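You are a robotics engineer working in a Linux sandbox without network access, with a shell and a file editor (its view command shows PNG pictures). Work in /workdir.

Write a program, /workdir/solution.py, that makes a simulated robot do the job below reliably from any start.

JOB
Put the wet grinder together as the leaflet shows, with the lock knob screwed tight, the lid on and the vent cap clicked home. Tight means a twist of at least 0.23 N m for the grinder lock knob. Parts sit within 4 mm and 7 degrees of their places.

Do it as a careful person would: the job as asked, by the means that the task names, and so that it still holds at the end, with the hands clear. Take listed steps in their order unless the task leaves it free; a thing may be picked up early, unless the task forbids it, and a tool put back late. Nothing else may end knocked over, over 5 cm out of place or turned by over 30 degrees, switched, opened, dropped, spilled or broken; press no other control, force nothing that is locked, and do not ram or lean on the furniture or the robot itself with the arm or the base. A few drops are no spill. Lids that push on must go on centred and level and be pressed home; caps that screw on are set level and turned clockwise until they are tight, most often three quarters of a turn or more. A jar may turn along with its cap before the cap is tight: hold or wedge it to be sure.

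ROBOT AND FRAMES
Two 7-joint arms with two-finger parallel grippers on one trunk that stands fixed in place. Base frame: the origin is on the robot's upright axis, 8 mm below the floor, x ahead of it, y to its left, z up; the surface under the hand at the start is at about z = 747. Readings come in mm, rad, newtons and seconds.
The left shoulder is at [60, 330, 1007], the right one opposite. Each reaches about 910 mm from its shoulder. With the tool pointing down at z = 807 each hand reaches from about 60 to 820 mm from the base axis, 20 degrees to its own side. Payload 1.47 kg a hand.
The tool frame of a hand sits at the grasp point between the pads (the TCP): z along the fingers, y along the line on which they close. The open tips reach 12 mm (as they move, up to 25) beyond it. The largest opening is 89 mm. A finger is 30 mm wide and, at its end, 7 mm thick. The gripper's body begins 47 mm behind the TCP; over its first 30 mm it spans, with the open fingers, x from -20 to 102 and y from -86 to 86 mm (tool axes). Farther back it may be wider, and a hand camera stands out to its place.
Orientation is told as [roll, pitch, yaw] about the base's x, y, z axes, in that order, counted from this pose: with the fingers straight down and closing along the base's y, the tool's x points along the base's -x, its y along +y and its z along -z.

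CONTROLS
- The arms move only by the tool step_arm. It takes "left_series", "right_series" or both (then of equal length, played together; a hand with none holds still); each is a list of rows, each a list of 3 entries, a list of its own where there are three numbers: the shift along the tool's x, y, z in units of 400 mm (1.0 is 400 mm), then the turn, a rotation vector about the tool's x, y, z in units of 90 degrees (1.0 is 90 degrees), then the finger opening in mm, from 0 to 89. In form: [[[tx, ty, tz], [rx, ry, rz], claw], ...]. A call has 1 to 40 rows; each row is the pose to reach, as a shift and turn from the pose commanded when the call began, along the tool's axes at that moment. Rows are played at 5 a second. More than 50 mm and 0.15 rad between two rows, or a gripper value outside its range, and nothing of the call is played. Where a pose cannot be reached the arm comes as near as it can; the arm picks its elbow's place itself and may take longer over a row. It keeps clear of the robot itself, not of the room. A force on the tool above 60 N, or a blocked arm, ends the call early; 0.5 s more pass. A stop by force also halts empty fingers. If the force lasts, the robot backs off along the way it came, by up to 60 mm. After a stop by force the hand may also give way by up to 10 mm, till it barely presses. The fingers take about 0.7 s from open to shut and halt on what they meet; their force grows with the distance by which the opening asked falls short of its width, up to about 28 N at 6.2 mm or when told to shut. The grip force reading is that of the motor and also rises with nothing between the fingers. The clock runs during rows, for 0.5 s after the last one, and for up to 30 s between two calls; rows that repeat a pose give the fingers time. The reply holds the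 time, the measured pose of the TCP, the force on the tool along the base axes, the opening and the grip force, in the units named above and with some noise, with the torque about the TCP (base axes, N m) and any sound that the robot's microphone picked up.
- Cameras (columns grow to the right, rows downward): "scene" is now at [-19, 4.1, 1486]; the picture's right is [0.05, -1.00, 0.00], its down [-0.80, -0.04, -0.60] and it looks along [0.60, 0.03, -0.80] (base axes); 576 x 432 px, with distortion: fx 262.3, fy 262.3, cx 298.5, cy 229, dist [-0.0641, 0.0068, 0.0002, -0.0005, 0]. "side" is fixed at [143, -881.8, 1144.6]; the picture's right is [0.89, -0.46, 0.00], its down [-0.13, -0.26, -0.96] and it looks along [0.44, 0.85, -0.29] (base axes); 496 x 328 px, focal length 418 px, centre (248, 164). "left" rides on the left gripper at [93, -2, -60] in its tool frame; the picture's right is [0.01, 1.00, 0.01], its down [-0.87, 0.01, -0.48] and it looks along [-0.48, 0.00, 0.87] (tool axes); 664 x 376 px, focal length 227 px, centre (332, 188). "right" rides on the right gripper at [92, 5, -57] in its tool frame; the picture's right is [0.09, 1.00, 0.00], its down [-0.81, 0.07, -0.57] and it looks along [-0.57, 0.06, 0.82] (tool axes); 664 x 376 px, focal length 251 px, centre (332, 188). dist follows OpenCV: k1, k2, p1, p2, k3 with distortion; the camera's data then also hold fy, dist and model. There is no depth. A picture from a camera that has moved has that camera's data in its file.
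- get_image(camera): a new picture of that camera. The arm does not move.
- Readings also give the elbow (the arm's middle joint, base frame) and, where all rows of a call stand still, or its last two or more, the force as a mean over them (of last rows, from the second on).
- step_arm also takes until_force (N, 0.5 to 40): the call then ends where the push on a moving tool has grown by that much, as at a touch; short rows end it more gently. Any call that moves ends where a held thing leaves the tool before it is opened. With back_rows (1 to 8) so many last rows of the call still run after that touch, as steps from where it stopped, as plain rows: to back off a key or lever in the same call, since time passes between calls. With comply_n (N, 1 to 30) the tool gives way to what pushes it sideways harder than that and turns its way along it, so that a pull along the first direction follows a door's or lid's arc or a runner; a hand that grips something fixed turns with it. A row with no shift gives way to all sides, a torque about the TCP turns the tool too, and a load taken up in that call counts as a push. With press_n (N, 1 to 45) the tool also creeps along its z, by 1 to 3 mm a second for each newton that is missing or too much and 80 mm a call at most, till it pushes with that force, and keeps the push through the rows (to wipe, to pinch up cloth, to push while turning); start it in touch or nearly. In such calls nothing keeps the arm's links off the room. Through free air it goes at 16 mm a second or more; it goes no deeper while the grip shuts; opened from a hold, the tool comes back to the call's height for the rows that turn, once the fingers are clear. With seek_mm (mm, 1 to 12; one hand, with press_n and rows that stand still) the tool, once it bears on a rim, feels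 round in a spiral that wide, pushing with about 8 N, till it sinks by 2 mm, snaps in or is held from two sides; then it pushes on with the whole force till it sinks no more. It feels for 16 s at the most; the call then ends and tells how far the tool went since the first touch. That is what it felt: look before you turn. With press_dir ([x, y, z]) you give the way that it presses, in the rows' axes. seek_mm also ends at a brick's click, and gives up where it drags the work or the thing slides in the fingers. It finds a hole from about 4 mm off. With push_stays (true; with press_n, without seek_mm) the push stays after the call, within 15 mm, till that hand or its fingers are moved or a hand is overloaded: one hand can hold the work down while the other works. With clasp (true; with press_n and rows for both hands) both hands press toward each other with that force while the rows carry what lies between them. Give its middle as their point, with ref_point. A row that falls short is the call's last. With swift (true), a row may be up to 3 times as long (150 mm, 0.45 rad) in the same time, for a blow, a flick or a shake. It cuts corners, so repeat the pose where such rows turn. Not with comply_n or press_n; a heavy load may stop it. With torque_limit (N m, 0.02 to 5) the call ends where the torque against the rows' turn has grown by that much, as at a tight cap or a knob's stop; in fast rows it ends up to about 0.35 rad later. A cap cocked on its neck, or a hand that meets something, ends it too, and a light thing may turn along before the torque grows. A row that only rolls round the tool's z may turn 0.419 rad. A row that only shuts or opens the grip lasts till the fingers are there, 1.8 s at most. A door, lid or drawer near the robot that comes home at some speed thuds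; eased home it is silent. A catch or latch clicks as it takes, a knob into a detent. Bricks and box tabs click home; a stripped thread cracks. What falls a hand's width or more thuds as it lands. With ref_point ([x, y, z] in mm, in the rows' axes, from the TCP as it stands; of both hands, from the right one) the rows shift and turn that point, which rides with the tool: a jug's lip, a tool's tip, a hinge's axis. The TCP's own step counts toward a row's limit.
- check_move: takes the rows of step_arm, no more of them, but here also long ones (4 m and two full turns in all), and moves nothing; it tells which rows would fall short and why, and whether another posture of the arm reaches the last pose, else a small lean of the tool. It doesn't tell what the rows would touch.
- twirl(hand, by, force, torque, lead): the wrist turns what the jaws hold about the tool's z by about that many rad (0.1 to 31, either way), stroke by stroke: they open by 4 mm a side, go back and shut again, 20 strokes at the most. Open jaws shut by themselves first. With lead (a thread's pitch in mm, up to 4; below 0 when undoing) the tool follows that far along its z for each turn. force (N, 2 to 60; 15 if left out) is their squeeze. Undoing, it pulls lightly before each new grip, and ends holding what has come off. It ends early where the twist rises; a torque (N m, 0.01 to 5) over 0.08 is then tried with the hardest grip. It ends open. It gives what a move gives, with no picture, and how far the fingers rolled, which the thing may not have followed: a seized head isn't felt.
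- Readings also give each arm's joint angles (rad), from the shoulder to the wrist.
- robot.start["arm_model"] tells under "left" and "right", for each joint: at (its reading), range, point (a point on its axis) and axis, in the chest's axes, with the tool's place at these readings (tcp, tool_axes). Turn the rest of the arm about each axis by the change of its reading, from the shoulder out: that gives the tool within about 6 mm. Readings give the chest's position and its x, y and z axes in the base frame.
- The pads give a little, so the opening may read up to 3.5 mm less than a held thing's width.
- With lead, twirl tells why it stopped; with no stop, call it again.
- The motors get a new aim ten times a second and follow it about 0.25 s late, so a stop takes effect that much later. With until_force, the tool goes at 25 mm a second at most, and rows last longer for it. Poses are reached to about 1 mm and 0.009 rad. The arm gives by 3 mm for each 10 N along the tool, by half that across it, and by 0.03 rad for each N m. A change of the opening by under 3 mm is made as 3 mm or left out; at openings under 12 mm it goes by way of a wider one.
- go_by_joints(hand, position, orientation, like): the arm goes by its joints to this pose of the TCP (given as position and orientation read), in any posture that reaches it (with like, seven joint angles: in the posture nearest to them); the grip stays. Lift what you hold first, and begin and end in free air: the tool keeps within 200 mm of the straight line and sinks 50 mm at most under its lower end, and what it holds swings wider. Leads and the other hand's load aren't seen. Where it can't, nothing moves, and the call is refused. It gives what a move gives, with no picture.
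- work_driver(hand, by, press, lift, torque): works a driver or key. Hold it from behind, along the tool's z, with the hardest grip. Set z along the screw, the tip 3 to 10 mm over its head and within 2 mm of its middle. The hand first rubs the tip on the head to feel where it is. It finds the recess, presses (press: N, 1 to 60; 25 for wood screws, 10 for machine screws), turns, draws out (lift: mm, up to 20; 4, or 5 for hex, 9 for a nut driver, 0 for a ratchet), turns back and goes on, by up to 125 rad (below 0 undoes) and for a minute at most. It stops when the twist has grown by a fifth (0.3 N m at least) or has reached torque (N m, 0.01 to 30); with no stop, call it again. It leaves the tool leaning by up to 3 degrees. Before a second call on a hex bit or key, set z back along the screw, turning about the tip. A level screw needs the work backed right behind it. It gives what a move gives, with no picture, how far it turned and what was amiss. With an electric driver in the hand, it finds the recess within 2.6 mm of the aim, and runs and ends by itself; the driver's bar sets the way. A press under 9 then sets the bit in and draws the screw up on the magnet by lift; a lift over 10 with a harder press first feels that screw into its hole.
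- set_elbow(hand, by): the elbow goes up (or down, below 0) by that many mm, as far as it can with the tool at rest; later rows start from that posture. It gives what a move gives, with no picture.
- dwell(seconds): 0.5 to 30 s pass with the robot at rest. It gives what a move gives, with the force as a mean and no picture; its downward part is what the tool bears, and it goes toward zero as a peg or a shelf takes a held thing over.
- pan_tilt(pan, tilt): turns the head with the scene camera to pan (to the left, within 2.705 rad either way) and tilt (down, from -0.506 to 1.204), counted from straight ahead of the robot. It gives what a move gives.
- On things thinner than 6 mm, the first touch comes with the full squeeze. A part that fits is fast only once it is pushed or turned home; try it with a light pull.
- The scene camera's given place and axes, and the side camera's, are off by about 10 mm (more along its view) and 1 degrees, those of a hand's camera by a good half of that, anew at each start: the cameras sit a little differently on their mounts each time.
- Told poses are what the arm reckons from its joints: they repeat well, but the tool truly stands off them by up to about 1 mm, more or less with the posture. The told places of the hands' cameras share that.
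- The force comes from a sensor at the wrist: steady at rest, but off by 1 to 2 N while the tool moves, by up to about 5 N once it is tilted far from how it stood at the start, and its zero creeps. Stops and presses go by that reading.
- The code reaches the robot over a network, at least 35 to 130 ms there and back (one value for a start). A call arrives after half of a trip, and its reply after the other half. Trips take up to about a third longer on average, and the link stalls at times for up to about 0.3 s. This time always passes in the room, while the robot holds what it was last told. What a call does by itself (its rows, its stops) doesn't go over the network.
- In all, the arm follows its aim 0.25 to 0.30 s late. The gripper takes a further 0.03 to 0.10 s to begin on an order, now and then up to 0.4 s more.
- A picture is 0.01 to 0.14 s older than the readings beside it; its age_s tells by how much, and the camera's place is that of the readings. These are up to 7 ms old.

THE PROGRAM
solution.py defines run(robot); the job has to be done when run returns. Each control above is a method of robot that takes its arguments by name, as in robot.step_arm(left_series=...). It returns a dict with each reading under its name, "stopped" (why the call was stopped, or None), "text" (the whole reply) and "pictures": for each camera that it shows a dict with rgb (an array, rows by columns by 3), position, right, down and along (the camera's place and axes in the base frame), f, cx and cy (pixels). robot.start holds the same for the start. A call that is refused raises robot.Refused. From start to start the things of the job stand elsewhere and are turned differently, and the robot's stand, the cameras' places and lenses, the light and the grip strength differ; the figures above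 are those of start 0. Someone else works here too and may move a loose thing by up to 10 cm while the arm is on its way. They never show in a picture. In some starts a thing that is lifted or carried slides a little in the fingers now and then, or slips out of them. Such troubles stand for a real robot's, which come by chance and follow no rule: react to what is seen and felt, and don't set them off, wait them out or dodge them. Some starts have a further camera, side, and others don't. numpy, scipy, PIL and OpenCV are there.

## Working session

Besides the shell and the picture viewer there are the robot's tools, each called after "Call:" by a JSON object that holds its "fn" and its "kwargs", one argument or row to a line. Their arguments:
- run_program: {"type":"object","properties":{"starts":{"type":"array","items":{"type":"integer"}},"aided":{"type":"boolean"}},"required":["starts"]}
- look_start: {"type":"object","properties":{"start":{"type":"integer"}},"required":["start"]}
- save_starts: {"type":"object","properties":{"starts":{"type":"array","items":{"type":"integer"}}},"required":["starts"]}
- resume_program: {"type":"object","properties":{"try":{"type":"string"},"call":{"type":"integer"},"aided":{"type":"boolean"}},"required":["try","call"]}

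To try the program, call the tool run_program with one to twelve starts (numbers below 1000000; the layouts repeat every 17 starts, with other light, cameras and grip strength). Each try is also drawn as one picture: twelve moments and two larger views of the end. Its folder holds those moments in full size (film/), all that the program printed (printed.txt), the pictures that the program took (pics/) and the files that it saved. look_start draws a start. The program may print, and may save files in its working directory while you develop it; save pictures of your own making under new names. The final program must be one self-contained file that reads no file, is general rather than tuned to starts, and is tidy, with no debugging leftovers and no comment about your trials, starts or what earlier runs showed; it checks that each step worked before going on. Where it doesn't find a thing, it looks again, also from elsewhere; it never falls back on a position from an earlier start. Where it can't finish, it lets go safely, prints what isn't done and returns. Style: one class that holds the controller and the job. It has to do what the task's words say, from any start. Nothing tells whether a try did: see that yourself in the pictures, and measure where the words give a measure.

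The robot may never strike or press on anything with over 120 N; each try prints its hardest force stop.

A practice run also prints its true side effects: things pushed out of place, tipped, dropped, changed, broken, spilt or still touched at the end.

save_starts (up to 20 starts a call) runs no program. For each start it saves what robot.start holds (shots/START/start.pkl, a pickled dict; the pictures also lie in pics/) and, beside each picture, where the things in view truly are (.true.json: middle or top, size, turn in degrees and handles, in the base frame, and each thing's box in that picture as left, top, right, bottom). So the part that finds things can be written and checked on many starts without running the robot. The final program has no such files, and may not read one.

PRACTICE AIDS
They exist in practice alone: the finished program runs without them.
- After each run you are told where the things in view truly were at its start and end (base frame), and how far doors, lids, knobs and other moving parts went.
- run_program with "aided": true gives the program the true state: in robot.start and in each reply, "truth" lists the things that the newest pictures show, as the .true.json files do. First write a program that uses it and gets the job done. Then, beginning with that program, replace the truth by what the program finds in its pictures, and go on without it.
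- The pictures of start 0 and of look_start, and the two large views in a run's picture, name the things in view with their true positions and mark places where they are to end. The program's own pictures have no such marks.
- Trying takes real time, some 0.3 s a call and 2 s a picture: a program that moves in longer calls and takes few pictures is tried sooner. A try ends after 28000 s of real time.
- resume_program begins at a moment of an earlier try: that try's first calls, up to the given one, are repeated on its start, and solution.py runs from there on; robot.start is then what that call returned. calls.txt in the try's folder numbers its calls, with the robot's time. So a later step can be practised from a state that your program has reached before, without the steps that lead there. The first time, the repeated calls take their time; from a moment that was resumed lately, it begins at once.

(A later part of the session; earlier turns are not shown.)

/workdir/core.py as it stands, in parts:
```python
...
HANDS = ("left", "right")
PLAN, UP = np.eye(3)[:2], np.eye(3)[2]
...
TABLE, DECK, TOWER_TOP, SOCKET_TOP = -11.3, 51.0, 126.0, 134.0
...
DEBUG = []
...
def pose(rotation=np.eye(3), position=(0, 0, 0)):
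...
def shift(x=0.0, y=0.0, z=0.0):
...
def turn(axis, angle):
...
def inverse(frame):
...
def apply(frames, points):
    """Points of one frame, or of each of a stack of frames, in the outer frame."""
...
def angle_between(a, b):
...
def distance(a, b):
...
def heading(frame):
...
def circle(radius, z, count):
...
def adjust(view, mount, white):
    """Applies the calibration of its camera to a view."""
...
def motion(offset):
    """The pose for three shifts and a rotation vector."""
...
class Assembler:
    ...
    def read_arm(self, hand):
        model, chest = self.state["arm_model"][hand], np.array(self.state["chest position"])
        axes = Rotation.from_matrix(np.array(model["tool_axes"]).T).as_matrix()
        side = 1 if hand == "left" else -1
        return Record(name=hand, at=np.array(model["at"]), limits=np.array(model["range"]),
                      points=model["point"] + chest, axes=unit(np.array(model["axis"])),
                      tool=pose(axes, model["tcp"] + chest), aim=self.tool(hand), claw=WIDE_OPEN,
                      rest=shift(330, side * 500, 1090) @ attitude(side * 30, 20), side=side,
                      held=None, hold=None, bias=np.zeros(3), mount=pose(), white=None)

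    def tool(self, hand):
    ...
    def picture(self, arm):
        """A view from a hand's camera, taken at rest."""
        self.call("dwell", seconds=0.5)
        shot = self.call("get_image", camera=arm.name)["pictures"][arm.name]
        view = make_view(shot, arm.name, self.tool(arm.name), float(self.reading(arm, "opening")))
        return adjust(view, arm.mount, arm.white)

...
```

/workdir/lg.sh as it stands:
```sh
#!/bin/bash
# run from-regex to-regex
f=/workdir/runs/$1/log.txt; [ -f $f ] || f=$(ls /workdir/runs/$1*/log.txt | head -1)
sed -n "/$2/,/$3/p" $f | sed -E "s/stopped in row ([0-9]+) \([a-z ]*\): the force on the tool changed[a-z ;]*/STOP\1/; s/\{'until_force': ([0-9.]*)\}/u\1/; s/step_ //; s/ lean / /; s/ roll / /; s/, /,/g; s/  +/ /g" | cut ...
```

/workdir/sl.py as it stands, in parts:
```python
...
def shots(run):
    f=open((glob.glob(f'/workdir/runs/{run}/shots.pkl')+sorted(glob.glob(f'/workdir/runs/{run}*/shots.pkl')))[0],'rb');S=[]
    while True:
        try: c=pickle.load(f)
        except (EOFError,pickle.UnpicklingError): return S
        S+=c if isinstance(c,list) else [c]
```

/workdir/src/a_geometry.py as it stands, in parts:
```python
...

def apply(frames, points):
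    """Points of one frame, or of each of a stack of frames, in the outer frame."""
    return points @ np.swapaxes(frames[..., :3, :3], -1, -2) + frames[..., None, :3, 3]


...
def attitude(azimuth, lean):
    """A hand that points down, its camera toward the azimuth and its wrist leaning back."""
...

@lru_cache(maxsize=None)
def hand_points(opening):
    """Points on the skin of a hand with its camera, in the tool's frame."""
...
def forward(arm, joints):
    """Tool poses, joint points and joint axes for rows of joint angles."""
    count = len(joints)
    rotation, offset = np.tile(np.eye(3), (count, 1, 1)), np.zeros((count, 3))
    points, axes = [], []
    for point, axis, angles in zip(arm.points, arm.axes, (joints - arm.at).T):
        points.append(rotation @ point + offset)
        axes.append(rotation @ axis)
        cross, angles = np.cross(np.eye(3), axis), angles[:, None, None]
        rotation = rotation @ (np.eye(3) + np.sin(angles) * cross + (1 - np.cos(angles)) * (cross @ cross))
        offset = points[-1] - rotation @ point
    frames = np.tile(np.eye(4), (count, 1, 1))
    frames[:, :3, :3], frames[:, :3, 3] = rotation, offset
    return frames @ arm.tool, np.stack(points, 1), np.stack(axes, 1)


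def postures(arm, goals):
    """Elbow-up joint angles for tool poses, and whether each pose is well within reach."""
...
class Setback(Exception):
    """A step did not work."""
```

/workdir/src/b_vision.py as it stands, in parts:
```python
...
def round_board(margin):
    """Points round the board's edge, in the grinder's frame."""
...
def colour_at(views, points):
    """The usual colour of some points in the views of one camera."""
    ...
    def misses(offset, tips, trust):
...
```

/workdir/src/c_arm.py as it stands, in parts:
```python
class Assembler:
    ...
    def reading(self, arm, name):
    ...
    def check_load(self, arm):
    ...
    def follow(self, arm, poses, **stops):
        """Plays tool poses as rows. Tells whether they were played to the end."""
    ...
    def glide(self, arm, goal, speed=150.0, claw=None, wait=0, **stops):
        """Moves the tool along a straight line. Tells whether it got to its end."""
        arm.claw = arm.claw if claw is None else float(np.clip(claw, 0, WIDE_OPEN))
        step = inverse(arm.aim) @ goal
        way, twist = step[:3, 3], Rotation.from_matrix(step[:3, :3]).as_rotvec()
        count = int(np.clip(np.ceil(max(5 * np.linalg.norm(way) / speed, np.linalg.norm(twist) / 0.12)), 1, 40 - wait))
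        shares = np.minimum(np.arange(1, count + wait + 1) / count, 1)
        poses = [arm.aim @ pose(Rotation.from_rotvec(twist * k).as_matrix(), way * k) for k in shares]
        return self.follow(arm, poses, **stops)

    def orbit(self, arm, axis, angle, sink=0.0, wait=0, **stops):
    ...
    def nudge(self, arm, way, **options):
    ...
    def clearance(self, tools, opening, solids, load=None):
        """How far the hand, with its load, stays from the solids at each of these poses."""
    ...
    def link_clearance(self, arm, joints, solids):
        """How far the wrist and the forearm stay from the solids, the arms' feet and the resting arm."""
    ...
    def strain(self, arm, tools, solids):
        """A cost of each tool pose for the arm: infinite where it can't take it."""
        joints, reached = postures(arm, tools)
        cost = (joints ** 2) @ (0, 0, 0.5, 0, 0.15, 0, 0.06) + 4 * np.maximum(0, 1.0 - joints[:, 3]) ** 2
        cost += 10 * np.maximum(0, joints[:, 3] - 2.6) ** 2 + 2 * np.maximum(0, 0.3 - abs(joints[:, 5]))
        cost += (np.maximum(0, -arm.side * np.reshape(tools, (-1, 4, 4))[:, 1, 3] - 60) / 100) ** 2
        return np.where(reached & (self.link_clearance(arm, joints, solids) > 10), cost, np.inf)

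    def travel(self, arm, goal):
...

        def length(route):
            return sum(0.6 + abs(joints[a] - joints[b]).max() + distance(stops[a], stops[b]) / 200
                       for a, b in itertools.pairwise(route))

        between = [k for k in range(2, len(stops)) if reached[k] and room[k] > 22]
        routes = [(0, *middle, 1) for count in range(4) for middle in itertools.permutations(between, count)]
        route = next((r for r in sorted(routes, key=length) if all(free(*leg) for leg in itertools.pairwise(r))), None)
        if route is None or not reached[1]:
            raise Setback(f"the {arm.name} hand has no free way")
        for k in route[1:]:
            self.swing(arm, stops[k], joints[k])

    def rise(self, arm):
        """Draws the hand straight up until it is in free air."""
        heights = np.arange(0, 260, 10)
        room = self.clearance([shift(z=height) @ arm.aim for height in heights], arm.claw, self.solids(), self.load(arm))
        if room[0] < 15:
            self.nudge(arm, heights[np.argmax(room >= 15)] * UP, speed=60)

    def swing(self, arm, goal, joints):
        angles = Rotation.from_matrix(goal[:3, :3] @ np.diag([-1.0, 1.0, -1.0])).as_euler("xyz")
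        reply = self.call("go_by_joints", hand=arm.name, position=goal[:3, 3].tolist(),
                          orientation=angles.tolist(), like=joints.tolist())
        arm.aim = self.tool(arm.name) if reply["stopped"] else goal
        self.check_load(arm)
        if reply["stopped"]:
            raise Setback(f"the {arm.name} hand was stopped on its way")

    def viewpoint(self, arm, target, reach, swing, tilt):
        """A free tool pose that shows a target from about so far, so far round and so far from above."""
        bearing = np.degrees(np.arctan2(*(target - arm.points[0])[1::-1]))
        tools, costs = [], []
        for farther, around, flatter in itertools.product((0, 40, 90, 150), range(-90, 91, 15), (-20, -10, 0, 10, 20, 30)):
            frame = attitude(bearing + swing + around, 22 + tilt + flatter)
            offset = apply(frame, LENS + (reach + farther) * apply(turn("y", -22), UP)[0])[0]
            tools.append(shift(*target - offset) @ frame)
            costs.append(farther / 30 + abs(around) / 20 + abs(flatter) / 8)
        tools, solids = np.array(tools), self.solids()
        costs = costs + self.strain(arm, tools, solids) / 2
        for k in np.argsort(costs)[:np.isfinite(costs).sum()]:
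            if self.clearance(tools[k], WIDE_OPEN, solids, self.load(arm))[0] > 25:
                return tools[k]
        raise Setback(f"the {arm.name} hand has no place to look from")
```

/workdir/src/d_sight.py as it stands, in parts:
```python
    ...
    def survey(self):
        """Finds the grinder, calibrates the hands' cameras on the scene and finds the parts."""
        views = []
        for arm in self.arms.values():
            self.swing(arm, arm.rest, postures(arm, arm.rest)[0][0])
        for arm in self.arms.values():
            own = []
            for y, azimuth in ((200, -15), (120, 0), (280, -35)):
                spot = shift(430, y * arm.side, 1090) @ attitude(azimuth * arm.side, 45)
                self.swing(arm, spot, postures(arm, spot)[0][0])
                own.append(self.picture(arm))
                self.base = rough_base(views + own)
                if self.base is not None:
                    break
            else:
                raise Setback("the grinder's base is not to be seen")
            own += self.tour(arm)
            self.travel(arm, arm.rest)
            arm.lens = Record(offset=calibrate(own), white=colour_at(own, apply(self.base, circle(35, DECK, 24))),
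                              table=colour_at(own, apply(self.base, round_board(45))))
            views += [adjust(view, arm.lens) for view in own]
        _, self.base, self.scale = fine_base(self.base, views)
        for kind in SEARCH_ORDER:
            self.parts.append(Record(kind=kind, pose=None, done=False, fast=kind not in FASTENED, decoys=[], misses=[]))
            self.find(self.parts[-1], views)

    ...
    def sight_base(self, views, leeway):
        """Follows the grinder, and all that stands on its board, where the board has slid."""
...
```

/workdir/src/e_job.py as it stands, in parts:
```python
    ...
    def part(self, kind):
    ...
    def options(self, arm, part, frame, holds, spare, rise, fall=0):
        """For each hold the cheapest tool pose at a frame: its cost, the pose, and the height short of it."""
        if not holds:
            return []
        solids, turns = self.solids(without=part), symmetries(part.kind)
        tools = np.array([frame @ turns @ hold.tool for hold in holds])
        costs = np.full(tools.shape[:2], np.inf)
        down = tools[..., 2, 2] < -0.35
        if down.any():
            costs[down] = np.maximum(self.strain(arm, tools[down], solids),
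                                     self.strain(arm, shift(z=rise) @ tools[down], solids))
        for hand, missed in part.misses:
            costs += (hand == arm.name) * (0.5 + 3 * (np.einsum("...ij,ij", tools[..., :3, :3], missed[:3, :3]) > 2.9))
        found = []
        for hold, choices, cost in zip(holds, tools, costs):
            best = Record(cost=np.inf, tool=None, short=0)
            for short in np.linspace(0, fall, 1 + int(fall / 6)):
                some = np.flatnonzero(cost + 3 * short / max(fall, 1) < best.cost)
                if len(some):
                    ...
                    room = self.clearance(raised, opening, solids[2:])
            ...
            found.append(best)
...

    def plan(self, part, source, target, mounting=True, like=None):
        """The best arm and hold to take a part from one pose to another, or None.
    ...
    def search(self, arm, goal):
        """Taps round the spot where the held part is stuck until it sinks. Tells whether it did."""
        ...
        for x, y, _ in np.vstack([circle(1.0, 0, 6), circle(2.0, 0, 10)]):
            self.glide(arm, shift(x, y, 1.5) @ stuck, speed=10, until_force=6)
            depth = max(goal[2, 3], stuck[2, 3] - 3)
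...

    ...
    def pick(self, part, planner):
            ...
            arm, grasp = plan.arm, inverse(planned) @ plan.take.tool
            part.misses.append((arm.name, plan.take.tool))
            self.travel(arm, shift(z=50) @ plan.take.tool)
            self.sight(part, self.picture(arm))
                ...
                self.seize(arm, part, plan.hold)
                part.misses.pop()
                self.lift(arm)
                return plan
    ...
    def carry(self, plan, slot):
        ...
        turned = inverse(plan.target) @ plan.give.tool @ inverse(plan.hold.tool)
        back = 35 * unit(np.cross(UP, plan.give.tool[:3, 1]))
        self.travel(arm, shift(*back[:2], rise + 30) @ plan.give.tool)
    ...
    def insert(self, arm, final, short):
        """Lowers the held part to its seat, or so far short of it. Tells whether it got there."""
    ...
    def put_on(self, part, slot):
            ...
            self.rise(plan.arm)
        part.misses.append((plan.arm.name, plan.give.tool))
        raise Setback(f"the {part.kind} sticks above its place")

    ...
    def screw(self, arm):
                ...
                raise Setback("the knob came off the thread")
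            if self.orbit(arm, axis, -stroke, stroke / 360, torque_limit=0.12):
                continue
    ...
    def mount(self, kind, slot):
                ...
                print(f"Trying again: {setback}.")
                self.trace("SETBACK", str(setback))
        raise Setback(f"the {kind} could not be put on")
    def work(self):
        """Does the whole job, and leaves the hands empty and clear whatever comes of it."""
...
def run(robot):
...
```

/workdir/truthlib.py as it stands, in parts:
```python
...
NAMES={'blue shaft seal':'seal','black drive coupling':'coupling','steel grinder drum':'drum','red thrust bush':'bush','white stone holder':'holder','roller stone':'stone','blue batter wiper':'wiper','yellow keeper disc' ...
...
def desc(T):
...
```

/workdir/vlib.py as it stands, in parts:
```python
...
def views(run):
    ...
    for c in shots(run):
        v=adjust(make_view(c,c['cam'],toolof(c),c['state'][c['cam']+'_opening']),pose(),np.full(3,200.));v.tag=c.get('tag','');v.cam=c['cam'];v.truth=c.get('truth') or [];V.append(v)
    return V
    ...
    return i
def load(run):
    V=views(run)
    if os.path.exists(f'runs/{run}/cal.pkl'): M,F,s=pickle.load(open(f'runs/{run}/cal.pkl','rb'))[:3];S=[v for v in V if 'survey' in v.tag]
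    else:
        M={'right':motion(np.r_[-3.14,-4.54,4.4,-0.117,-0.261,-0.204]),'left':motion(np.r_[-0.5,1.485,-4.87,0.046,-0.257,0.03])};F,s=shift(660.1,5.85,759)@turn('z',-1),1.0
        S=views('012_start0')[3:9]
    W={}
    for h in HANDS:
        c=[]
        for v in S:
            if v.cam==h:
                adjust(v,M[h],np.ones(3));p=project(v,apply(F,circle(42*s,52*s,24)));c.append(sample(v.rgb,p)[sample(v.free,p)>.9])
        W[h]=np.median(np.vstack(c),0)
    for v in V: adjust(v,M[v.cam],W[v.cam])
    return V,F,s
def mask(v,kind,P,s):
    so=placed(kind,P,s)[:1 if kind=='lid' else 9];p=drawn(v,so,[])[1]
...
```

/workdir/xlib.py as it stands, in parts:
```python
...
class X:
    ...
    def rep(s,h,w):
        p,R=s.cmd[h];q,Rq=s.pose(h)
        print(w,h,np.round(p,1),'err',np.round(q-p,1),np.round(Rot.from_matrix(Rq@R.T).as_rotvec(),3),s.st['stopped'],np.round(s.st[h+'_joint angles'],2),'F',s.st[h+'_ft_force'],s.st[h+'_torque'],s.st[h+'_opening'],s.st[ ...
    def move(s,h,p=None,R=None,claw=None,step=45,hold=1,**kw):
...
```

```bash
cd /workdir && sed -i 's/back = 35 \* unit/back = -35 * unit/' src/e_job.py && cp dev.py dev_old.py && cat > dev.py <<'E'
import pickle,time,os
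from truthlib import *
def vec(M): return np.r_[M[:3,3],Rotation.from_matrix(M[:3,:3]).as_rotvec(degrees=True)]
class Logged(Assembler):
    def __init__(s,robot):
        super().__init__(robot); s.log=open('log.txt','w',buffering=1); s.n=0; s.shotfile=open('shots.pkl','wb'); s.nshot=0; s.tag='survey'; s.t0=time.time()
    def read_arm(s,h):
        if 'arm_model' not in s.state: s.state['arm_model']=pickle.load(open('/workdir/shots/0/start.pkl','rb'))['arm_model']
        return super().read_arm(h)
    def call(s,control,**a):
        try: r=super().call(control,**a)
        except Setback as e:
            print('REFUSED',e,a,file=s.log);s.n+=1;raise
        s.n+=1
        if control=='get_image':
            h=a['camera'];c=dict(r['pictures'][h]); c['tag']=s.tag; c['cam']=h
            c['state']={k:v for k,v in s.state.items() if k not in('pictures','text','truth','arm_model')}; c['truth']=r.get('truth'); c['belief']=s.belief()
            pickle.dump(c,s.shotfile); s.shotfile.flush(); s.nshot+=1
        elif control!='dwell':
            h=a.get('hand') or ('left' if 'left_series' in a else 'right')
            extra={k:v for k,v in r.items() if not k.startswith(('left_','right_','chest','head','text','truth','pictures','stopped','time')) and 'joints allow' not in k}
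            print(s.n,r.get('time_s'),control[:5],h[0],desc(s.tool(h)),'F',r[h+'_ft_force'],r[h+'_torque'],'o',r[h+'_opening'],r[h+'_gripper_force'],{k:v for k,v in a.items() if k in('until_force','press_n','torque_limit','seek_mm')} or '',(r['stopped'] or '')[:90],extra or '',file=s.log)
        return r
    def belief(s): return pickle.dumps((s.base,s.scale,s.parts,s.arms))
    def true(s,kind,P):
        T=[t for t in s.state.get('truth') or [] if NAMES.get(t['name'])==kind]
        return min(T,key=lambda t:np.linalg.norm(t['centre']-P[:3,3])) if T else None
    def local(s,p): return (apply(inverse(s.base),np.array([p],float))[0]/s.scale).round(1)
    def note(s,arm,part,tag):
        P=s.tool(arm.name)@arm.hold if arm.held else part.pose;t=s.true(part.kind,P)
        print('##',s.n,part.kind,tag,s.local(P[:3,3]),*(('err',(P[:3,3]-t['centre']).round(1),'tilt',t['tilt'],'yaw',t['yaw']) if t else ()),file=s.log)
    def trace(s,what,kind,score=0,P=None,Q=None):
        if P is None: print('##',s.n,what,kind,file=s.log);s.save();return
        t=s.true(kind,P)
        print('##',s.n,f'p{s.nshot-1}',what,kind,round(score,2),s.local(P[:3,3]),'t',round(angle_between(P[:3,2],UP),1),*(('moved',(P-Q)[:3,3].round(1)) if Q is not None and what!='base' else ()),*(('err',(P[:3,3]-t['centre']).round(1),'tilt',t['tilt']) if t else ()),*(('yaw',round(heading(P),1),t['yaw']) if t and kind in('holder','stone','wiper') else ()),file=s.log)
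    def save(s): open(f'state{s.n}.pkl','wb').write(s.belief())
    def find(s,part,views,fallen=False):
        DEBUG.clear();r=super().find(part,views,fallen);L=sorted(DEBUG,key=lambda d:-d[1]**1.5*d[2])
        if r: s.trace('find w%.2f next%s'%(L[0][1],[(round(float(d[1]),2),round(float(d[2]),2)) for d in L if distance(d[3],part.pose)>20][:1]),part.kind,L[0][2],part.pose)
        else: print('##',s.n,'NOT FOUND',part.kind,[(round(d[1],2),round(d[2],2)) for d in L[:2]],file=s.log)
        return r
    def mount(s,kind,slot):
        s.tag=kind;s.save();print('==',s.n,kind,slot,'sim',s.state['time_s'],'real',round(time.time()-s.t0),file=s.log)
        super().mount(kind,slot)
    def resume(s,run,n):
        import core
        s.base,s.scale,s.parts,s.arms=pickle.load(open(f'/workdir/runs/{run}/state{n}.pkl','rb'));s.n=n
        s.survey=lambda:None
        core.STEPS=core.STEPS[sum(p.done for p in s.parts):]
        return s
E
cat > build.py <<'E'
import glob,re,sys
s=''.join(open(f).read() for f in sorted(glob.glob('/workdir/src/*.py')))
open('/workdir/core.py','w').write(s)
clean=''.join(l for l in s.splitlines(True) if not re.search(r'self\.note\(|self\.trace\(|DEBUG',l))
open('/workdir/final.py','w').write(clean)
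mode=sys.argv[1] if len(sys.argv)>1 else None
head="import sys\nsys.path.insert(0,'/workdir')\nimport core\nfrom dev import Logged\ndef run(robot):\n"
if mode=='final': open('/workdir/solution.py','w').write(clean)
if mode=='dev': open('/workdir/solution.py','w').write(head+(f"    core.STEPS=core.STEPS[:{sys.argv[2]}]\n" if len(sys.argv)>2 else '')+"    Logged(robot).work()\n")
if mode=='resume': open('/workdir/solution.py','w').write(head+(f"    core.STEPS=core.STEPS[:{sys.argv[4]}]\n" if len(sys.argv)>4 else '')+f"    Logged(robot).resume({sys.argv[2]!r},{sys.argv[3]}).work()\n")
E
python - <<'E'
p='/workdir/vlib.py';s=open(p).read()
s=s.replace("pose(),np.full(3,200.));","None);").replace("v.truth=c.get('truth') or [];","v.truth=c.get('truth') or [];v.belief=c.get('belief');")
a=s.index('def load(');b=s.index('def mask(')
s=s[:a]+'''def load(run):
    V=views(run)
    if V[-1].belief:
        F,s,parts,arms=pickle.loads([v for v in V if v.tag!='survey'][0].belief);L={h:arms[h].lens for h in HANDS}
    else:
        if os.path.exists(f'runs/{run}/cal.pkl'): M,F,s=pickle.load(open(f'runs/{run}/cal.pkl','rb'))[:3];S=[v for v in V if 'survey' in v.tag]
        else:
            M={'right':motion(np.r_[-3.14,-4.54,4.4,-0.117,-0.261,-0.204]),'left':motion(np.r_[-0.5,1.485,-4.87,0.046,-0.257,0.03])};F,s=shift(660.1,5.85,759)@turn('z',-1),1.0
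            S=views('012_start0')[3:9]
        L={}
        for h in HANDS:
            own=[v for v in S if v.cam==h]
            L[h]=Record(offset=M[h],white=colour_at(own,apply(F,circle(35,DECK,24))),table=colour_at(own,apply(F,round_board(45))))
    for v in V: adjust(v,L[v.cam])
    return V,F,s
'''+s[b:]
open(p,'w').write(s)
E
python build.py dev; python t10.py 019_start3
```

```text
019_start3
  drum      [-1.8 -1.6 -2.1  0.   0.   0. ] 0.72/0.32 0.39/0.06 <<<<
  wiper     [-0.8  0.4 -1.9  0.   0.   0.1] 0.35/0.38 - 
  wiper     [-0.8  0.5 -2.9  0.   0.   0.3] 0.15/0.38 - <<<<
  keeper    [-1.9  1.5 -1.5  0.   0.   0. ] 0.84/0.47 - <<<<
  bush      [-1.1  0.5 -1.6 16.  17.   0. ] 0.44/0.48 0.18/0.07 
  seal      [-0.7 -0.1 -2.1  0.   0.   0. ] 0.76/0.57 - 
  lid       [-1.5  1.1 -1.9  0.   0.   0. ] 0.18/0.21 0.24/0.04 <<<<
  holder    [-1.   0.3 -2.1  0.   0.   0.5] 0.52/0.32 0.30/0.06 
  stone     [-1.1  0.3 -1.4  0.   0.   0. ] 0.63/0.23 0.26/0.14 
  stone     [-1.5  0.7 -1.4  0.   0.   0.8] 0.59/0.23 0.28/0.19 
  coupling  [-1.3  0.2 -0.8 17.9 17.   0. ] 0.66/0.29 0.41/0.08 
  vent      [-1.6  0.8 -2.2  0.   0.   0. ] 0.86/0.55 0.33/0.09 <<<<
  knob      [-2.   0.3 -1.4  0.   0.   0. ] 0.73/0.28 0.29/0.18 
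  collar    [-1.9  1.1 -1.5  0.   0.   0. ] 0.55/0.43 - <<<<
  spring    [-1.7  0.1 -2.3  0.   0.   0. ] 0.66/0.21 0.35/0.07 <<<<
37
```

Call:
{"fn": "run_program", "kwargs": {
  "starts": [0,4],
  "aided": true
}}

```text
start 0: the program crashed; ended at 148 s after 81 calls; force stops 0; side effects: none; picture: runs/021_start0/film.png
truly, at the start (base frame, mm): blue shaft seal middle [533.0, 343.0, 764.0], turned 130.0 degrees; black drive coupling middle [377.0, 147.0, 764.0], turned -71.0 degrees; steel grinder drum middle [698.0, 341.0, 805.0], turned 119.0 degrees; red thrust bush middle [440.0, 281.0, 764.0], turned 101.0 degrees; white stone holder middle [529.0, 211.0, 786.0], turned 165.0 degrees; roller stone middle [503.0, 106.0, 790.0], turned -1.0 degrees; blue batter wiper middle [508.0, -55.0, 790.0], turned -178.0 degrees; roller stone middle [501.0, 16.0, 790.0], turned 179.0 degrees; blue batter wiper middle [505.0, -122.0, 791.0], turned 179.0 degrees; yellow keeper disc middle [422.0, -343.0, 764.0], turned -62.0 degrees; pressure spring middle [470.0, -336.0, 769.0], turned -67.0 degrees; brass spring collar middle [535.0, -434.0, 753.0], turned -107.0 degrees; clear grinder lid middle [663.0, -310.0, 780.0], turned 108.0 degrees; grinder lock knob middle [368.0, -166.0, 761.0], turned -19.0 degrees; white vent cap middle [437.0, -273.0, 766.0], turned 66.0 degrees; wet grinder base middle [659.0, -41.0, 868.0], turned -91.0 degrees
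truly, at the end (base frame, mm): blue shaft seal middle [660.0, 6.0, 822.0], turned 101.0 degrees; black drive coupling middle [377.0, 147.0, 764.0], turned -71.0 degrees; steel grinder drum middle [698.0, 341.0, 805.0], turned 119.0 degrees; red thrust bush middle [440.0, 281.0, 764.0], turned 101.0 degrees; white stone holder middle [529.0, 211.0, 786.0], turned 165.0 degrees; roller stone middle [503.0, 106.0, 790.0], turned -1.0 degrees; blue batter wiper middle [508.0, -55.0, 790.0], turned -178.0 degrees; roller stone middle [501.0, 16.0, 790.0], turned 179.0 degrees; blue batter wiper middle [505.0, -122.0, 791.0], turned 179.0 degrees; yellow keeper disc middle [422.0, -343.0, 764.0], turned -62.0 degrees; pressure spring middle [470.0, -336.0, 769.0], turned -67.0 degrees; brass spring collar middle [535.0, -434.0, 753.0], turned -107.0 degrees; clear grinder lid middle [663.0, -310.0, 780.0], turned 108.0 degrees; grinder lock knob middle [368.0, -166.0, 761.0], turned -19.0 degrees; white vent cap middle [437.0, -273.0, 766.0], turned 66.0 degrees; wet grinder base middle [659.0, -41.0, 868.0], turned -91.0 degrees
left hand has no free way.
A view is left out: the left hand has no free way.
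A view is left out: the left hand has no free way.
A view is left out: the left hand has no free way.
A view is left out: the left hand has no free way.
A view is left out: the left hand has no free way.
A view is left out: the left hand has no free way.
A view is left out: the left hand has no free way.
A view is left out: the left hand has no free way.
A view is left out: the left hand has no free way.
A view is left out: the left hand has no free way.
Traceback (most recent call last):
  File "solution.py", line 6, in run
    Logged(robot).work()
    ~~~~~~~~~~~~~~~~~~^^
  File "/workdir/core.py", line 1453, in work
    self.mount(*steps[0])
    ~~~~~~~~~~^^^^^^^^^^^
  File "/workdir/dev.py", line 44, in mount
    super().mount(kind,slot)
    ~~~~~~~~~~~~~^^^^^^^^^^^
  File "/workdir/core.py", line 1438, in mount
    self.locate(part, slot)
    ~~~~~~~~~~~^^^^^^^^^^^^
  File "/workdir/core.py", line 1069, in locate
    if not self.sight_base(views, 30) or not self.find(part, views, fallen=True):
           ~~~~~~~~~~~~~~~^^^^^^^^^^^
  File "/workdir/core.py", line 1030, in sight_base
    score, frame = match(kind, [self.base], self.scale, views, others, lattice(PLAN, leeway, 1),
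                   ~~~~~^^^^^^^^^^^^^^^^^^^^^^^^^^^^^^^^^^^^^^^^^^^^^^^^^^^^^^^^^^^^^^^^^^^^^^^^
  File "/workdir/core.py", line 580, in match
    fits = [refine(kind, frame, scale, views, others, spread, **how)[0] for _, frame in sorted(guesses, key=first)[-2:]]
            ~~~~~~^^^^^^^^^^^^^^^^^^^^^^^^^^^^^^^^^^^^^^^^^^^^^^^^^^
  File "/workdir/core.py", line 562, in refine
    rows, offsets, weights = np.vstack(rows), np.concatenate(offsets), np.concatenate(weights)
                             ~~~~~~~~~^^^^^^
ValueError: need at least one array to concatenate

start 4: the program ran to its end; ended at 574 s after 334 calls; force stops 0; side effects: none; picture: runs/021_start4/film.png
truly, at the start (base frame, mm): blue shaft seal middle [401.0, 243.0, 748.0], turned 163.0 degrees; black drive coupling middle [373.0, 361.0, 740.0], turned -125.0 degrees; steel grinder drum middle [594.0, 335.0, 788.0], turned -173.0 degrees; red thrust bush middle [290.0, 321.0, 737.0], turned -176.0 degrees; white stone holder middle [321.0, 233.0, 770.0], turned -12.0 degrees; roller stone middle [450.0, 102.0, 773.0], turned 5.0 degrees; blue batter wiper middle [462.0, -62.0, 774.0], turned -165.0 degrees; roller stone middle [458.0, 12.0, 773.0], turned -175.0 degrees; blue batter wiper middle [473.0, -109.0, 774.0], turned -167.0 degrees; yellow keeper disc middle [510.0, -277.0, 748.0], turned 172.0 degrees; pressure spring middle [402.0, -348.0, 753.0], turned -123.0 degrees; brass spring collar middle [408.0, -414.0, 748.0], turned -87.0 degrees; clear grinder lid middle [681.0, -276.0, 764.0], turned -5.0 degrees; grinder lock knob middle [391.0, -180.0, 755.0], turned 3.0 degrees; white vent cap middle [551.0, -387.0, 750.0], turned -172.0 degrees; green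 work board middle [541.0, -25.0, 743.0], turned -85.0 degrees
truly, at the end (base frame, mm): blue shaft seal middle [398.0, 244.0, 748.0], turned 162.0 degrees; black drive coupling middle [373.0, 361.0, 740.0], turned -125.0 degrees; steel grinder drum middle [594.0, 335.0, 788.0], turned -173.0 degrees; red thrust bush middle [290.0, 321.0, 737.0], turned -176.0 degrees; white stone holder middle [321.0, 233.0, 770.0], turned -12.0 degrees; roller stone middle [450.0, 102.0, 773.0], turned 5.0 degrees; blue batter wiper middle [462.0, -62.0, 774.0], turned -165.0 degrees; roller stone middle [458.0, 12.0, 773.0], turned -175.0 degrees; blue batter wiper middle [473.0, -109.0, 774.0], turned -167.0 degrees; yellow keeper disc middle [510.0, -277.0, 748.0], turned 172.0 degrees; pressure spring middle [402.0, -348.0, 753.0], turned -123.0 degrees; brass spring collar middle [408.0, -414.0, 748.0], turned -87.0 degrees; clear grinder lid middle [681.0, -276.0, 764.0], turned -5.0 degrees; grinder lock knob middle [391.0, -180.0, 755.0], turned 3.0 degrees; white vent cap middle [551.0, -387.0, 750.0], turned -172.0 degrees
Trying again: the robot refused a move (it found no way there; nothing moved).
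Trying again: the robot refused a move (it found no way there; nothing moved).
Trying again: the robot refused a move (it found no way there; nothing moved).
Trying again: the robot refused a move (it found no way there; nothing moved).
Trying again: the robot refused a move (it found no way there; nothing moved).
Trying again: the robot refused a move (it found no way there; nothing moved).
Trying again: the robot refused a move (it found no way there; nothing moved).
Trying again: the robot refused a move (it found no way there; nothing moved).
Trying again: the robot refused a move (it found no way there; nothing moved).
Trying again: the robot refused a move (it found no way there; nothing moved).
Stopped because the seal could not be put on. Not done: seal, coupling, drum, bush, holder, stone, stone, wiper, wiper, keeper, spring, collar, knob, vent, lid.
```

```bash
cd /workdir && wc -l core.py; ./lg.sh 021_start0 find XXX 190 | tail -62; grep -E "REFUSED|##|==" runs/021_start4/log.txt | sed -n 16,30p | cut -c1-420; grep -B2 REFUSED runs/021_start4/log.txt | head -3 | cut -c1-200
```

```text
1467 core.py
## 42 p11 find w0.77 next[(0.47,0.06)] drum 0.3 [ 31.9 334.3 46.1] t 0.0 err [-0.3 -1. -0.9] tilt 0
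## 42 p11 find w0.37 next[(0.38,0.37)] wiper 0.4 [-150.9 -64.2 31.5] t 0.0 err [ 0.3 -0. -0.5] tilt 0 yaw 1.7 -178.0
## 42 p11 find w0.38 next[(0.16,0.39)] wiper 0.37 [-152.7 -131.3 31.5] t 0.0 err [ 0.3 -0.1 -1.5] tilt 1 yaw -0.5 179.0
## 42 p11 find w0.86 next[] keeper 0.56 [-231.7 -354.1 5.2] t 0.0 err [ 0.7 -0.3 -0.8] tilt 0
## 42 p11 find w0.63 next[] bush 0.7 [-224.7 271.4 5.6] t 0.0 err [ 0.3 0.5 -0.3] tilt 0
## 42 p11 find w0.59 next[] seal 0.62 [-132.2 335. 5.6] t 0.0 err [ 0.7 0.4 -0.3] tilt 0
## 42 p11 find w0.35 next[] lid 0.24 [ 9.3 -316.6 21.6] t 0.0 err [ 1.1 0.1 -0.4] tilt 0
## 42 p11 find w0.68 next[(0.68,0.04)] holder 0.33 [-133.8 202.6 27.3] t 0.0 err [ 0.9 0.2 -0.7] tilt 0 yaw 165.4 165.0
## 42 p11 find w0.62 next[(0.63,0.21)] stone 0.23 [-158.9 96.2 31. ] t 0.0 err [ 0. -0.7 -1. ] tilt 90 yaw 89.4 -1.0
## 42 p11 find w0.63 next[(0.33,0.14)] stone 0.21 [-158.7 7.1 31. ] t 0.0 err [ 0.7 0.3 -1. ] tilt 90 yaw -91.2 179.0
## 42 p11 find w0.78 next[(0.37,0.1)] coupling 0.32 [-284.8 136.3 5. ] t 21.7 err [ 0.9 0.4 -1. ] tilt 23
## 42 p11 find w0.88 next[(0.33,0.12)] vent 0.59 [-218.5 -283.5 7.5] t 0.0 err [ 0. 0. -0.5] tilt 0
## 42 p11 find w0.67 next[(0.28,0.2)] knob 0.26 [-290. -176.9 0.9] t 0.0 err [-0.5 0.7 -2.1] tilt 10
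## 42 p11 find w0.69 next[] collar 0.37 [-117.4 -442.5 -6.1] t 0.0 err [ 0.4 0.4 -1.1] tilt 0
## 42 p11 find w0.64 next[(0.34,0.15)] spring 0.26 [-183.9 -345.9 10.4] t 0.0 err [ 0.6 0. -0.6] tilt 0
== 42 seal 0 sim 60.7 real 82
43 94.1 go_by l [518.9 342.9 835.2] az 2 60 0 F [0.1,0.3,0.5] [-0.02,0.07,-0.04] o 88.9 0.1 
## 45 p12 sight seal 0.63 [-131.7 335.5 5.6] t 0.0 err [ 1.2 0.9 -0.3] tilt 0
46 96.5 l [519.6 343.3 809.9] az 2 60 0 F [0.5,0.1,0.2] [-0.01,0.06,-0.02] o 47.5 0.0 
## 48 p13 sight seal 0.6 [-131.7 335.2 5.6] t 0.0 err [ 1.2 0.6 -0.3] tilt 0
49 99.4 l [519.6 343.4 788.7] az 2 60 0 F [0.6,0.0,0.2] [0.0,0.07,0.01] o 47.5 0.0 u3 
50 100.5 l [519.7 343. 784.9] az 2 60 0 F [0.4,-0.1,0.2] [0.01,0.06,0.02] o 47.5 0.1 u3 
51 102.1 l [519.7 342.9 785. ] az 2 60 0 F [0.4,-0.2,0.2] [0.01,0.03,0.02] o 29.7 24.3 
52 103.3 l [519.7 342.8 798.3] az 2 60 0 F [0.2,0.0,-0.5] [0.0,-0.04,0.0] o 29.7 24.4 
53 104.3 l [519.2 342.8 838.5] az 2 60 0 F [0.3,0.0,-0.3] [0.0,-0.01,0.0] o 29.7 24.2 
## 53 seal lifted [-131.9 334.8 59.3] err [ 1.1 0.2 -0.7] tilt 0 yaw 130.0
54 106.3 go_by l [ 617.7 32. 1049.3] az -31 60 -0 F [0.1,0.2,0.0] [0.0,0.02,-0.02] o 29.7 24.2 
## 56 p14 held seal 0.26 [-29.6 17.2 270.1] t 0.2 moved [ 0.3 -0.2 -0. ] err [ 0.8 -0.8 -0.1] tilt 0
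## 56 p14 base base 0.51 [0.1 0. 0. ] t 0.0
57 108.7 l [ 648.1 14.1 1049.4] az -31 60 -0 F [0.7,-0.2,0.4] [0.04,0.09,-0.01] o 29.7 25.0 
58 110.1 l [ 647.6 14.3 1019. ] az -31 60 -0 F [0.5,0.2,0.2] [0.01,0.06,-0.04] o 29.7 24.6 
## 58 seal hover [ 0.4 0. 240. ] err [ 1.7 -0.5 -0.2] tilt 0 yaw 98.0
59 111.3 l [ 647.6 13.7 1005.3] az -31 60 -0 F [0.1,0.0,0.2] [0.02,0.03,0.0] o 29.7 24.5 u3 
60 113.1 l [648. 14.3 998.9] az -31 60 -0 F [0.1,-0.2,0.1] [0.03,0.03,0.02] o 29.7 24.7 u3 
61 115.7 l [647.2 14.1 950.7] az -31 60 -0 F [0.5,-0.4,0.3] [0.05,0.07,0.01] o 33.2 28.0 u3 
62 117.2 l [647.4 14.3 945.6] az -31 60 -0 F [-0.1,0.2,3.0] [0.03,0.03,0.0] o 33.2 27.5 u3 
63 118.3 l [648. 13.7 942.5] az -31 60 0 F [2.2,-2.6,-1.8] [0.0,0.03,0.02] o 33.2 27.9 u3 STOP3
64 119.3 l [647.9 13.6 942.6] az -31 60 -0 F [3.1,-2.0,0.2] [-0.01,0.0,-0.01] o 33.2 27.7 
65 121.3 l [647.5 13.3 940.7] az -31 60 -0 F [0.8,-1.8,1.9] [0.02,0.04,-0.03] o 33.2 28.2 
66 123.3 l [647.9 13.3 934.6] az -31 60 -0 F [0.0,-0.8,0.7] [-0.02,0.03,-0.02] o 33.2 27.5 
67 124.1 l [647.9 13.3 934.7] az -31 60 -0 F [3.2,-2.0,-2.2] [0.0,-0.02,-0.01] o 33.2 28.0 
68 125.3 l [647.8 13.5 933.4] az -31 60 -0 F [0.2,-0.7,-1.1] [0.01,0.02,-0.01] o 33.2 27.7 u3 STOP3
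69 126.3 l [647.5 13.4 933.3] az -31 60 -0 F [-0.6,0.1,1.5] [0.0,0.02,-0.03] o 33.2 27.7 
70 128.2 l [647.5 13.6 930.5] az -31 61 -0 F [2.9,0.0,1.8] [-0.01,-0.05,-0.01] o 33.2 28.2 
71 130.2 l [647.4 13.3 924.3] az -31 61 -0 F [1.2,-1.5,2.6] [-0.02,-0.05,0.0] o 33.2 27.7 
72 132.2 l [647.9 13.1 915. ] az -31 61 -0 F [1.4,-1.2,3.1] [-0.04,-0.06,0.0] o 33.2 28.0 
73 134.2 l [647.9 13.1 902.5] az -31 60 -0 F [-1.0,-0.5,4.1] [0.01,0.0,0.01] o 33.2 27.4 
74 136.2 l [648. 13.2 886.2] az -31 61 -0 F [1.7,-1.0,2.6] [0.03,-0.03,-0.01] o 33.2 27.9 
75 138.3 l [648.3 12.8 866.3] az -31 61 -0 F [3.5,-2.6,2.5] [0.02,0.04,-0.01] o 32.8 28.2 
76 140.3 l [649. 12.4 845. ] az -31 60 -0 F [1.0,-0.6,3.6] [0.0,-0.04,-0.04] o 32.8 27.6 
77 142.3 l [648.9 12.4 840.8] az -31 60 -0 F [2.3,-1.2,2.3] [0.0,-0.06,-0.02] o 32.8 28.0 
78 143.1 l [649. 12.4 840.8] az -31 60 -0 F [2.0,-1.1,0.1] [-0.02,-0.05,-0.02] o 32.8 27.8 
## 78 seal lowered True 4.8 [ 1.9 -1.9 61.6] err [ 2.1 -1.4 -2.4] tilt 6 yaw 101.0
79 144.4 l [648.6 12.6 841.5] az -31 60 -0 F [0.6,-0.3,0.0] [0.03,0.04,0.0] o 40.0 0.0 
80 145.8 l [648.9 12.6 861.8] az -31 60 -0 F [0.5,-0.1,0.0] [0.0,0.03,-0.02] o 40.0 0.1 u6 
81 148.2 l [648.2 13. 961.6] az -31 60 -0 F [0.1,-0.3,0.2] [0.03,0.03,0.02] o 40.0 0.0 
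== 42 seal 0 sim 58.2 real 82
## 45 p12 sight seal 0.63 [-195.6  240.2    5.6] t 0.0 err [-0.8 -0.6 -1.1] tilt 0
## 48 p13 sight seal 0.62 [-195.8  240.2    5.6] t 0.0 err [-1.  -0.6 -1.1] tilt 0
## 53 seal lifted [-196.3  240.1   59.4] err [-0.5 -0.7 -1.3] tilt 0 yaw 163.0
REFUSED the robot refused a move (it found no way there; nothing moved) {'hand': 'left', 'position': [571.7462877360493, 41.503863431770334, 1032.7356506166964], 'orientation': [-1.7318413370048802e-10, 1.047197551123387, 2.7086139458902956], 'like': [0.6242961524378182, 0.025030682356218026, 0.04585284710134865, 2.378433004359599, 0.6189849896549497, -0.35928399160125624, -0.4689358500464696]}
## 55 SETBACK the robot refused a move (it found no way there; nothing moved)
## 72 p16 base base 0.57 [0.1 0.3 0. ] t 0.0
## 72 p16 find w0.70 next[] seal 0.67 [-195.6  242.2    5.6] t 0.0 err [-0.2  1.4 -1.1] tilt 0
## 75 p17 sight seal 0.63 [-196.2  240.5    5.6] t 0.0 err [-0.7 -0.3 -1.1] tilt 0
## 78 p18 sight seal 0.62 [-196.2  240.5    5.6] t 0.0 err [-0.7 -0.3 -1.1] tilt 0
## 83 seal lifted [-196.3  240.8   59.9] err [ 0.3  0.  -0.9] tilt 0 yaw 163.0
REFUSED the robot refused a move (it found no way there; nothing moved) {'hand': 'left', 'position': [571.792925885163, 41.76546811870118, 1032.7356506174965], 'orientation': [-9.082556928774466e-11, 1.047197551122549, 2.7098468461381318], 'like': [0.6250888194209384, 0.025134172862437132, 0.04592089144019436, 2.3778956857556977, 0.6242553348252223, -0.35975673398842306, -0.47291685360023056]}
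## 85 SETBACK the robot refused a move (it found no way there; nothing moved)
## 102 p21 base base 0.6 [0.  0.2 0. ] t 0.0
## 102 p21 find w0.72 next[] seal 0.67 [-195.9  241.7    5.6] t 0.0 err [-0.7  0.9 -1.1] tilt 0
## 53 seal lifted [-196.3  240.1   59.4] err [-0.5 -0.7 -1.3] tilt 0 yaw 163.0
54 105.8 go_by l [ 450.   239.5 1031.9] az -15 lean 30 roll 0 F [0.2, 0.4, -0.3] [-0.05, 0.02, -0.06] o 31.6 21.3   
REFUSED the robot refused a move (it found no way there; nothing moved) {'hand': 'left', 'position': [571.7462877360493, 41.503863431770334, 1032.7356506166964], 'orientation': [-1.7318413370048802e-1
```

```bash
cd /workdir && cat > solution.py <<'E'
import sys
sys.path.insert(0,'/workdir')
from dev import *
def run(robot):
    A=Logged(robot).resume('021_start4',55);arm=A.arms['left'];home=arm.aim;hj=A.reading(arm,'joint angles');print(hj,arm.limits.T)
    for x,y,z,az,lean in ((572,41,1033,-25,60),(572,41,1033,-25,55),(572,41,1033,-25,50),(572,41,1033,-40,60),(590,41,1033,-25,60),(572,41,1000,-25,60),(572,41,1033,10,60),(572,41,1033,-70,60)):
        G=shift(x,y,z)@attitude(az,lean);q=postures(arm,G)[0][0]
        st=inverse(arm.aim)@G
        r=robot.check_move(left_series=[[(st[:3,3]/400).tolist(),(vec(st)[3:]/90).tolist(),arm.claw]])
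        print(x,y,z,az,lean,q,r['text'][:230].replace('\n',' '))
        try: A.swing(arm,G,q);print('  ok',A.reading(arm,'joint angles'));A.swing(arm,home,hj)
        except Setback as e: print('  refused')
    print([k for k in r])
E
```

```text
(no output)
```

Call:
{"fn": "resume_program", "kwargs": {
  "try": "021_start4",
  "call": 54
}}

```text
start 4: the program ran to its end; ended at 128 s after 20 calls; force stops 0; side effects: wg seal is still touched; picture: runs/022_start4/film.png
truly, at the start (base frame, mm): blue shaft seal middle [401.0, 243.0, 748.0], turned 163.0 degrees; black drive coupling middle [373.0, 361.0, 740.0], turned -125.0 degrees; steel grinder drum middle [594.0, 335.0, 788.0], turned -173.0 degrees; red thrust bush middle [290.0, 321.0, 737.0], turned -176.0 degrees; white stone holder middle [321.0, 233.0, 770.0], turned -12.0 degrees; roller stone middle [450.0, 102.0, 773.0], turned 5.0 degrees; blue batter wiper middle [462.0, -62.0, 774.0], turned -165.0 degrees; roller stone middle [458.0, 12.0, 773.0], turned -175.0 degrees; blue batter wiper middle [473.0, -109.0, 774.0], turned -167.0 degrees; yellow keeper disc middle [510.0, -277.0, 748.0], turned 172.0 degrees; pressure spring middle [402.0, -348.0, 753.0], turned -123.0 degrees; brass spring collar middle [408.0, -414.0, 748.0], turned -87.0 degrees; clear grinder lid middle [681.0, -276.0, 764.0], turned -5.0 degrees; grinder lock knob middle [391.0, -180.0, 755.0], turned 3.0 degrees; white vent cap middle [551.0, -387.0, 750.0], turned -172.0 degrees; green work board middle [541.0, -25.0, 743.0], turned -85.0 degrees
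truly, at the end (base frame, mm): blue shaft seal middle [451.0, 240.0, 1008.0], turned -108.0 degrees; black drive coupling middle [373.0, 361.0, 740.0], turned -125.0 degrees; steel grinder drum middle [594.0, 335.0, 788.0], turned -173.0 degrees; red thrust bush middle [290.0, 321.0, 737.0], turned -176.0 degrees; white stone holder middle [321.0, 233.0, 770.0], turned -12.0 degrees; roller stone middle [450.0, 102.0, 773.0], turned 5.0 degrees; blue batter wiper middle [462.0, -62.0, 774.0], turned -165.0 degrees; roller stone middle [458.0, 12.0, 773.0], turned -175.0 degrees; blue batter wiper middle [473.0, -109.0, 774.0], turned -167.0 degrees; yellow keeper disc middle [510.0, -277.0, 748.0], turned 172.0 degrees; pressure spring middle [402.0, -348.0, 753.0], turned -123.0 degrees; brass spring collar middle [408.0, -414.0, 748.0], turned -87.0 degrees; clear grinder lid middle [681.0, -276.0, 764.0], turned -5.0 degrees; grinder lock knob middle [391.0, -180.0, 755.0], turned 3.0 degrees; white vent cap middle [551.0, -387.0, 750.0], turned -172.0 degrees; green work board middle [541.0, -25.0, 743.0], turned -85.0 degrees
[ 0.21 -0.64  0.01  2.62  0.05  0.64 -0.08] [[-3.05 -2.02 -3.05 -0.05 -3.05 -1.66 -3.05]
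 [ 3.05  2.06  3.05  3.16  3.05  3.11  3.05]]
572 41 1033 -25 60 [ 0.62  0.02  0.05  2.38  0.6  -0.36 -0.46] every row is in reach
  refused
572 41 1033 -25 55 [ 0.32  0.    0.04  2.19 -1.44 -0.06  1.39] every row is in reach
  refused
572 41 1033 -25 50 [ 0.37 -0.03  0.08  2.29 -0.58  0.01  0.59] every row is in reach
  ok [ 0.34 -0.03  0.1   2.29 -0.58  0.    0.59]
572 41 1033 -40 60 [ 0.54 -0.01  0.05  2.14  1.95  0.09 -2.  ] every row is in reach
  ok [ 0.54 -0.01  0.06  2.14  1.91  0.1  -1.97]
590 41 1033 -25 60 [ 0.62  0.07  0.01  2.34  0.5  -0.34 -0.39] every row is in reach
  refused
572 41 1000 -25 60 [ 0.6   0.1   0.02  2.43  0.39 -0.45 -0.26] every row is in reach
  refused
572 41 1033 10 60 [ 0.65  0.04  0.05  2.11 -1.4   0.74  1.88] every row is in reach
  ok [ 0.59  0.04  0.11  2.11 -1.4   0.74  1.87]
572 41 1033 -70 60 [ 0.28  0.04  0.04  2.1   1.38  0.76 -1.88] every row is in reach
  ok [ 0.28  0.04  0.03  2.1   1.39  0.77 -1.89]
['stopped', 'text', 'every row is in reach', 'pictures']
```

```bash
cd /workdir && python - <<'E'
p='src/c_arm.py';s=open(p).read()
a=s.index('        @lru_cache(maxsize=None)\n        def free');b=s.index('        def length(route)')
s=s[:a]+'''        def roomy(a, b, tools):
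            from_ends = [room[k] - 2 + 0.15 * np.linalg.norm((tools - stops[k])[:, :3, 3], axis=1) for k in (a, b)]
            return (self.clearance(tools, arm.claw, solids, load) >= np.minimum(np.min(from_ends, 0), 22)).all()

        @lru_cache(maxsize=None)
        def free(a, b):
            path = np.linspace(joints[a], joints[b], 8 + int(distance(stops[a], stops[b]) / 15
                                                              + 6 * abs(joints[a] - joints[b]).max()))
            tools = forward(arm, path)[0]
            spots = tools[:, :3, 3]
            straight = np.linspace(spots[0], spots[-1], len(spots))
            return (np.linalg.norm(spots - straight, axis=1).max() < 150
                    and spots[:, 2].min() > straight[:, 2].min() - 35
                    and self.link_clearance(arm, path, solids).min() > 0 and roomy(a, b, tools))

'''+s[b:]
s=s.replace('''        for k in route[1:]:
            self.swing(arm, stops[k], joints[k])
''','''        for a, b in itertools.pairwise(route):
            line = poses_between(stops[a], stops[b], np.linspace(0, 1, 40))
            if not (self.swing(arm, stops[b], joints[b]) or (roomy(a, b, line) and self.glide(arm, stops[b]))):
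                raise Setback(f"the {arm.name} hand can't follow its way")
''')
s=s.replace('''        way, twist = step[:3, 3], Rotation.from_matrix(step[:3, :3]).as_rotvec()
        count = int(np.clip(np.ceil(max(5 * np.linalg.norm(way) / speed, np.linalg.norm(twist) / 0.12)), 1, 40 - wait))
        shares = np.minimum(np.arange(1, count + wait + 1) / count, 1)
        poses = [arm.aim @ pose(Rotation.from_rotvec(twist * k).as_matrix(), way * k) for k in shares]
        return self.follow(arm, poses, **stops)
''','''        count = int(np.clip(np.ceil(max(5 * distance(arm.aim, goal) / speed, twist / 0.12)), 1, 40 - wait))
        shares = np.minimum(np.arange(1, count + wait + 1) / count, 1)
        return self.follow(arm, poses_between(arm.aim, goal, shares), **stops)
''').replace('''        step = inverse(arm.aim) @ goal
        count''','''        twist = Rotation.from_matrix(arm.aim[:3, :3].T @ goal[:3, :3]).magnitude()
        count''')
a=s.index('    def swing(');b=s.index('    def viewpoint(')
s=s[:a]+'''    def swing(self, arm, goal, joints):
        """Takes the arm to a pose by its joints. Tells whether the robot found a way."""
        angles = Rotation.from_matrix(goal[:3, :3] @ np.diag([-1.0, 1.0, -1.0])).as_euler("xyz")
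        try:
            reply = self.call("go_by_joints", hand=arm.name, position=goal[:3, 3].tolist(),
                              orientation=angles.tolist(), like=joints.tolist())
        except Setback:
            return False
        arm.aim = self.tool(arm.name) if reply["stopped"] else goal
        self.check_load(arm)
        if reply["stopped"]:
            raise Setback(f"the {arm.name} hand was stopped on its way")
        return True

'''+s[b:]
s=s.replace('''        if room[0] < 15:
            self.nudge(arm, heights[np.argmax(room >= 15)] * UP, speed=60)''','''        if room[0] < 24:
            self.nudge(arm, heights[np.argmax(room >= 24)] * UP, speed=70)''')
s=s.replace("2 * np.maximum(0, 0.3 - abs(joints[:, 5]))","2 * np.maximum(0, 0.3 - joints[:, 5])")
open(p,'w').write(s)
p='src/a_geometry.py';s=open(p).read()
s=s.replace('''def apply(frames, points):''','''def poses_between(start, goal, shares):
    """Poses on the straight way from one pose to another."""
    step = inverse(start) @ goal
    twist = Rotation.from_matrix(step[:3, :3]).as_rotvec()
    return np.array([start @ pose(Rotation.from_rotvec(twist * k).as_matrix(), step[:3, 3] * k) for k in shares])


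def apply(frames, points):''')
open(p,'w').write(s)
p='src/e_job.py';s=open(p).read()
s=s.replace('''            part.misses.append((arm.name, plan.take.tool))
''','''            part.tried = [(arm.name, plan.take.tool), (arm.name, plan.give.tool)]
''').replace("                part.misses.pop()\n","").replace("            part.misses.pop()\n","").replace("        part.misses.append((plan.arm.name, plan.give.tool))\n","")
s=s.replace('''                self.trace("SETBACK"''','''                part.misses, part.tried = part.misses + part.tried, []
                self.trace("SETBACK"''')
s=s.replace("for short in np.linspace(0, fall, 1 + int(fall / 6)):","for short in np.linspace(0, fall, 2 if part.kind == \"seal\" else 1 + int(fall / 6)):")
open(p,'w').write(s)
p='src/d_sight.py';s=open(p).read()
s=s.replace("decoys=[], misses=[]))","decoys=[], tried=[], misses=[]))")
s=s.replace("if not self.sight_base(views, 30) or not self.find(part, views, fallen=True):","if not (views and self.sight_base(views, 30) and self.find(part, views, fallen=True)):")
open(p,'w').write(s)
E
python build.py dev; cat > sm.sh <<'E'
#!/bin/bash
# summary of a run
for d in /workdir/runs/$1*; do echo "--- $d"; grep -E "^(##|==|REFUSED)" $d/log.txt | sed -n "/${2:-^==}/,\$p" | grep -vE "${3:-lifted}" | sed -E 's/  +/ /g; s/\[ /[/g; s/ \]/]/g; s/^## //' | cut -c1-150; done
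E
chmod +x sm.sh
```

```text
(no output)
```

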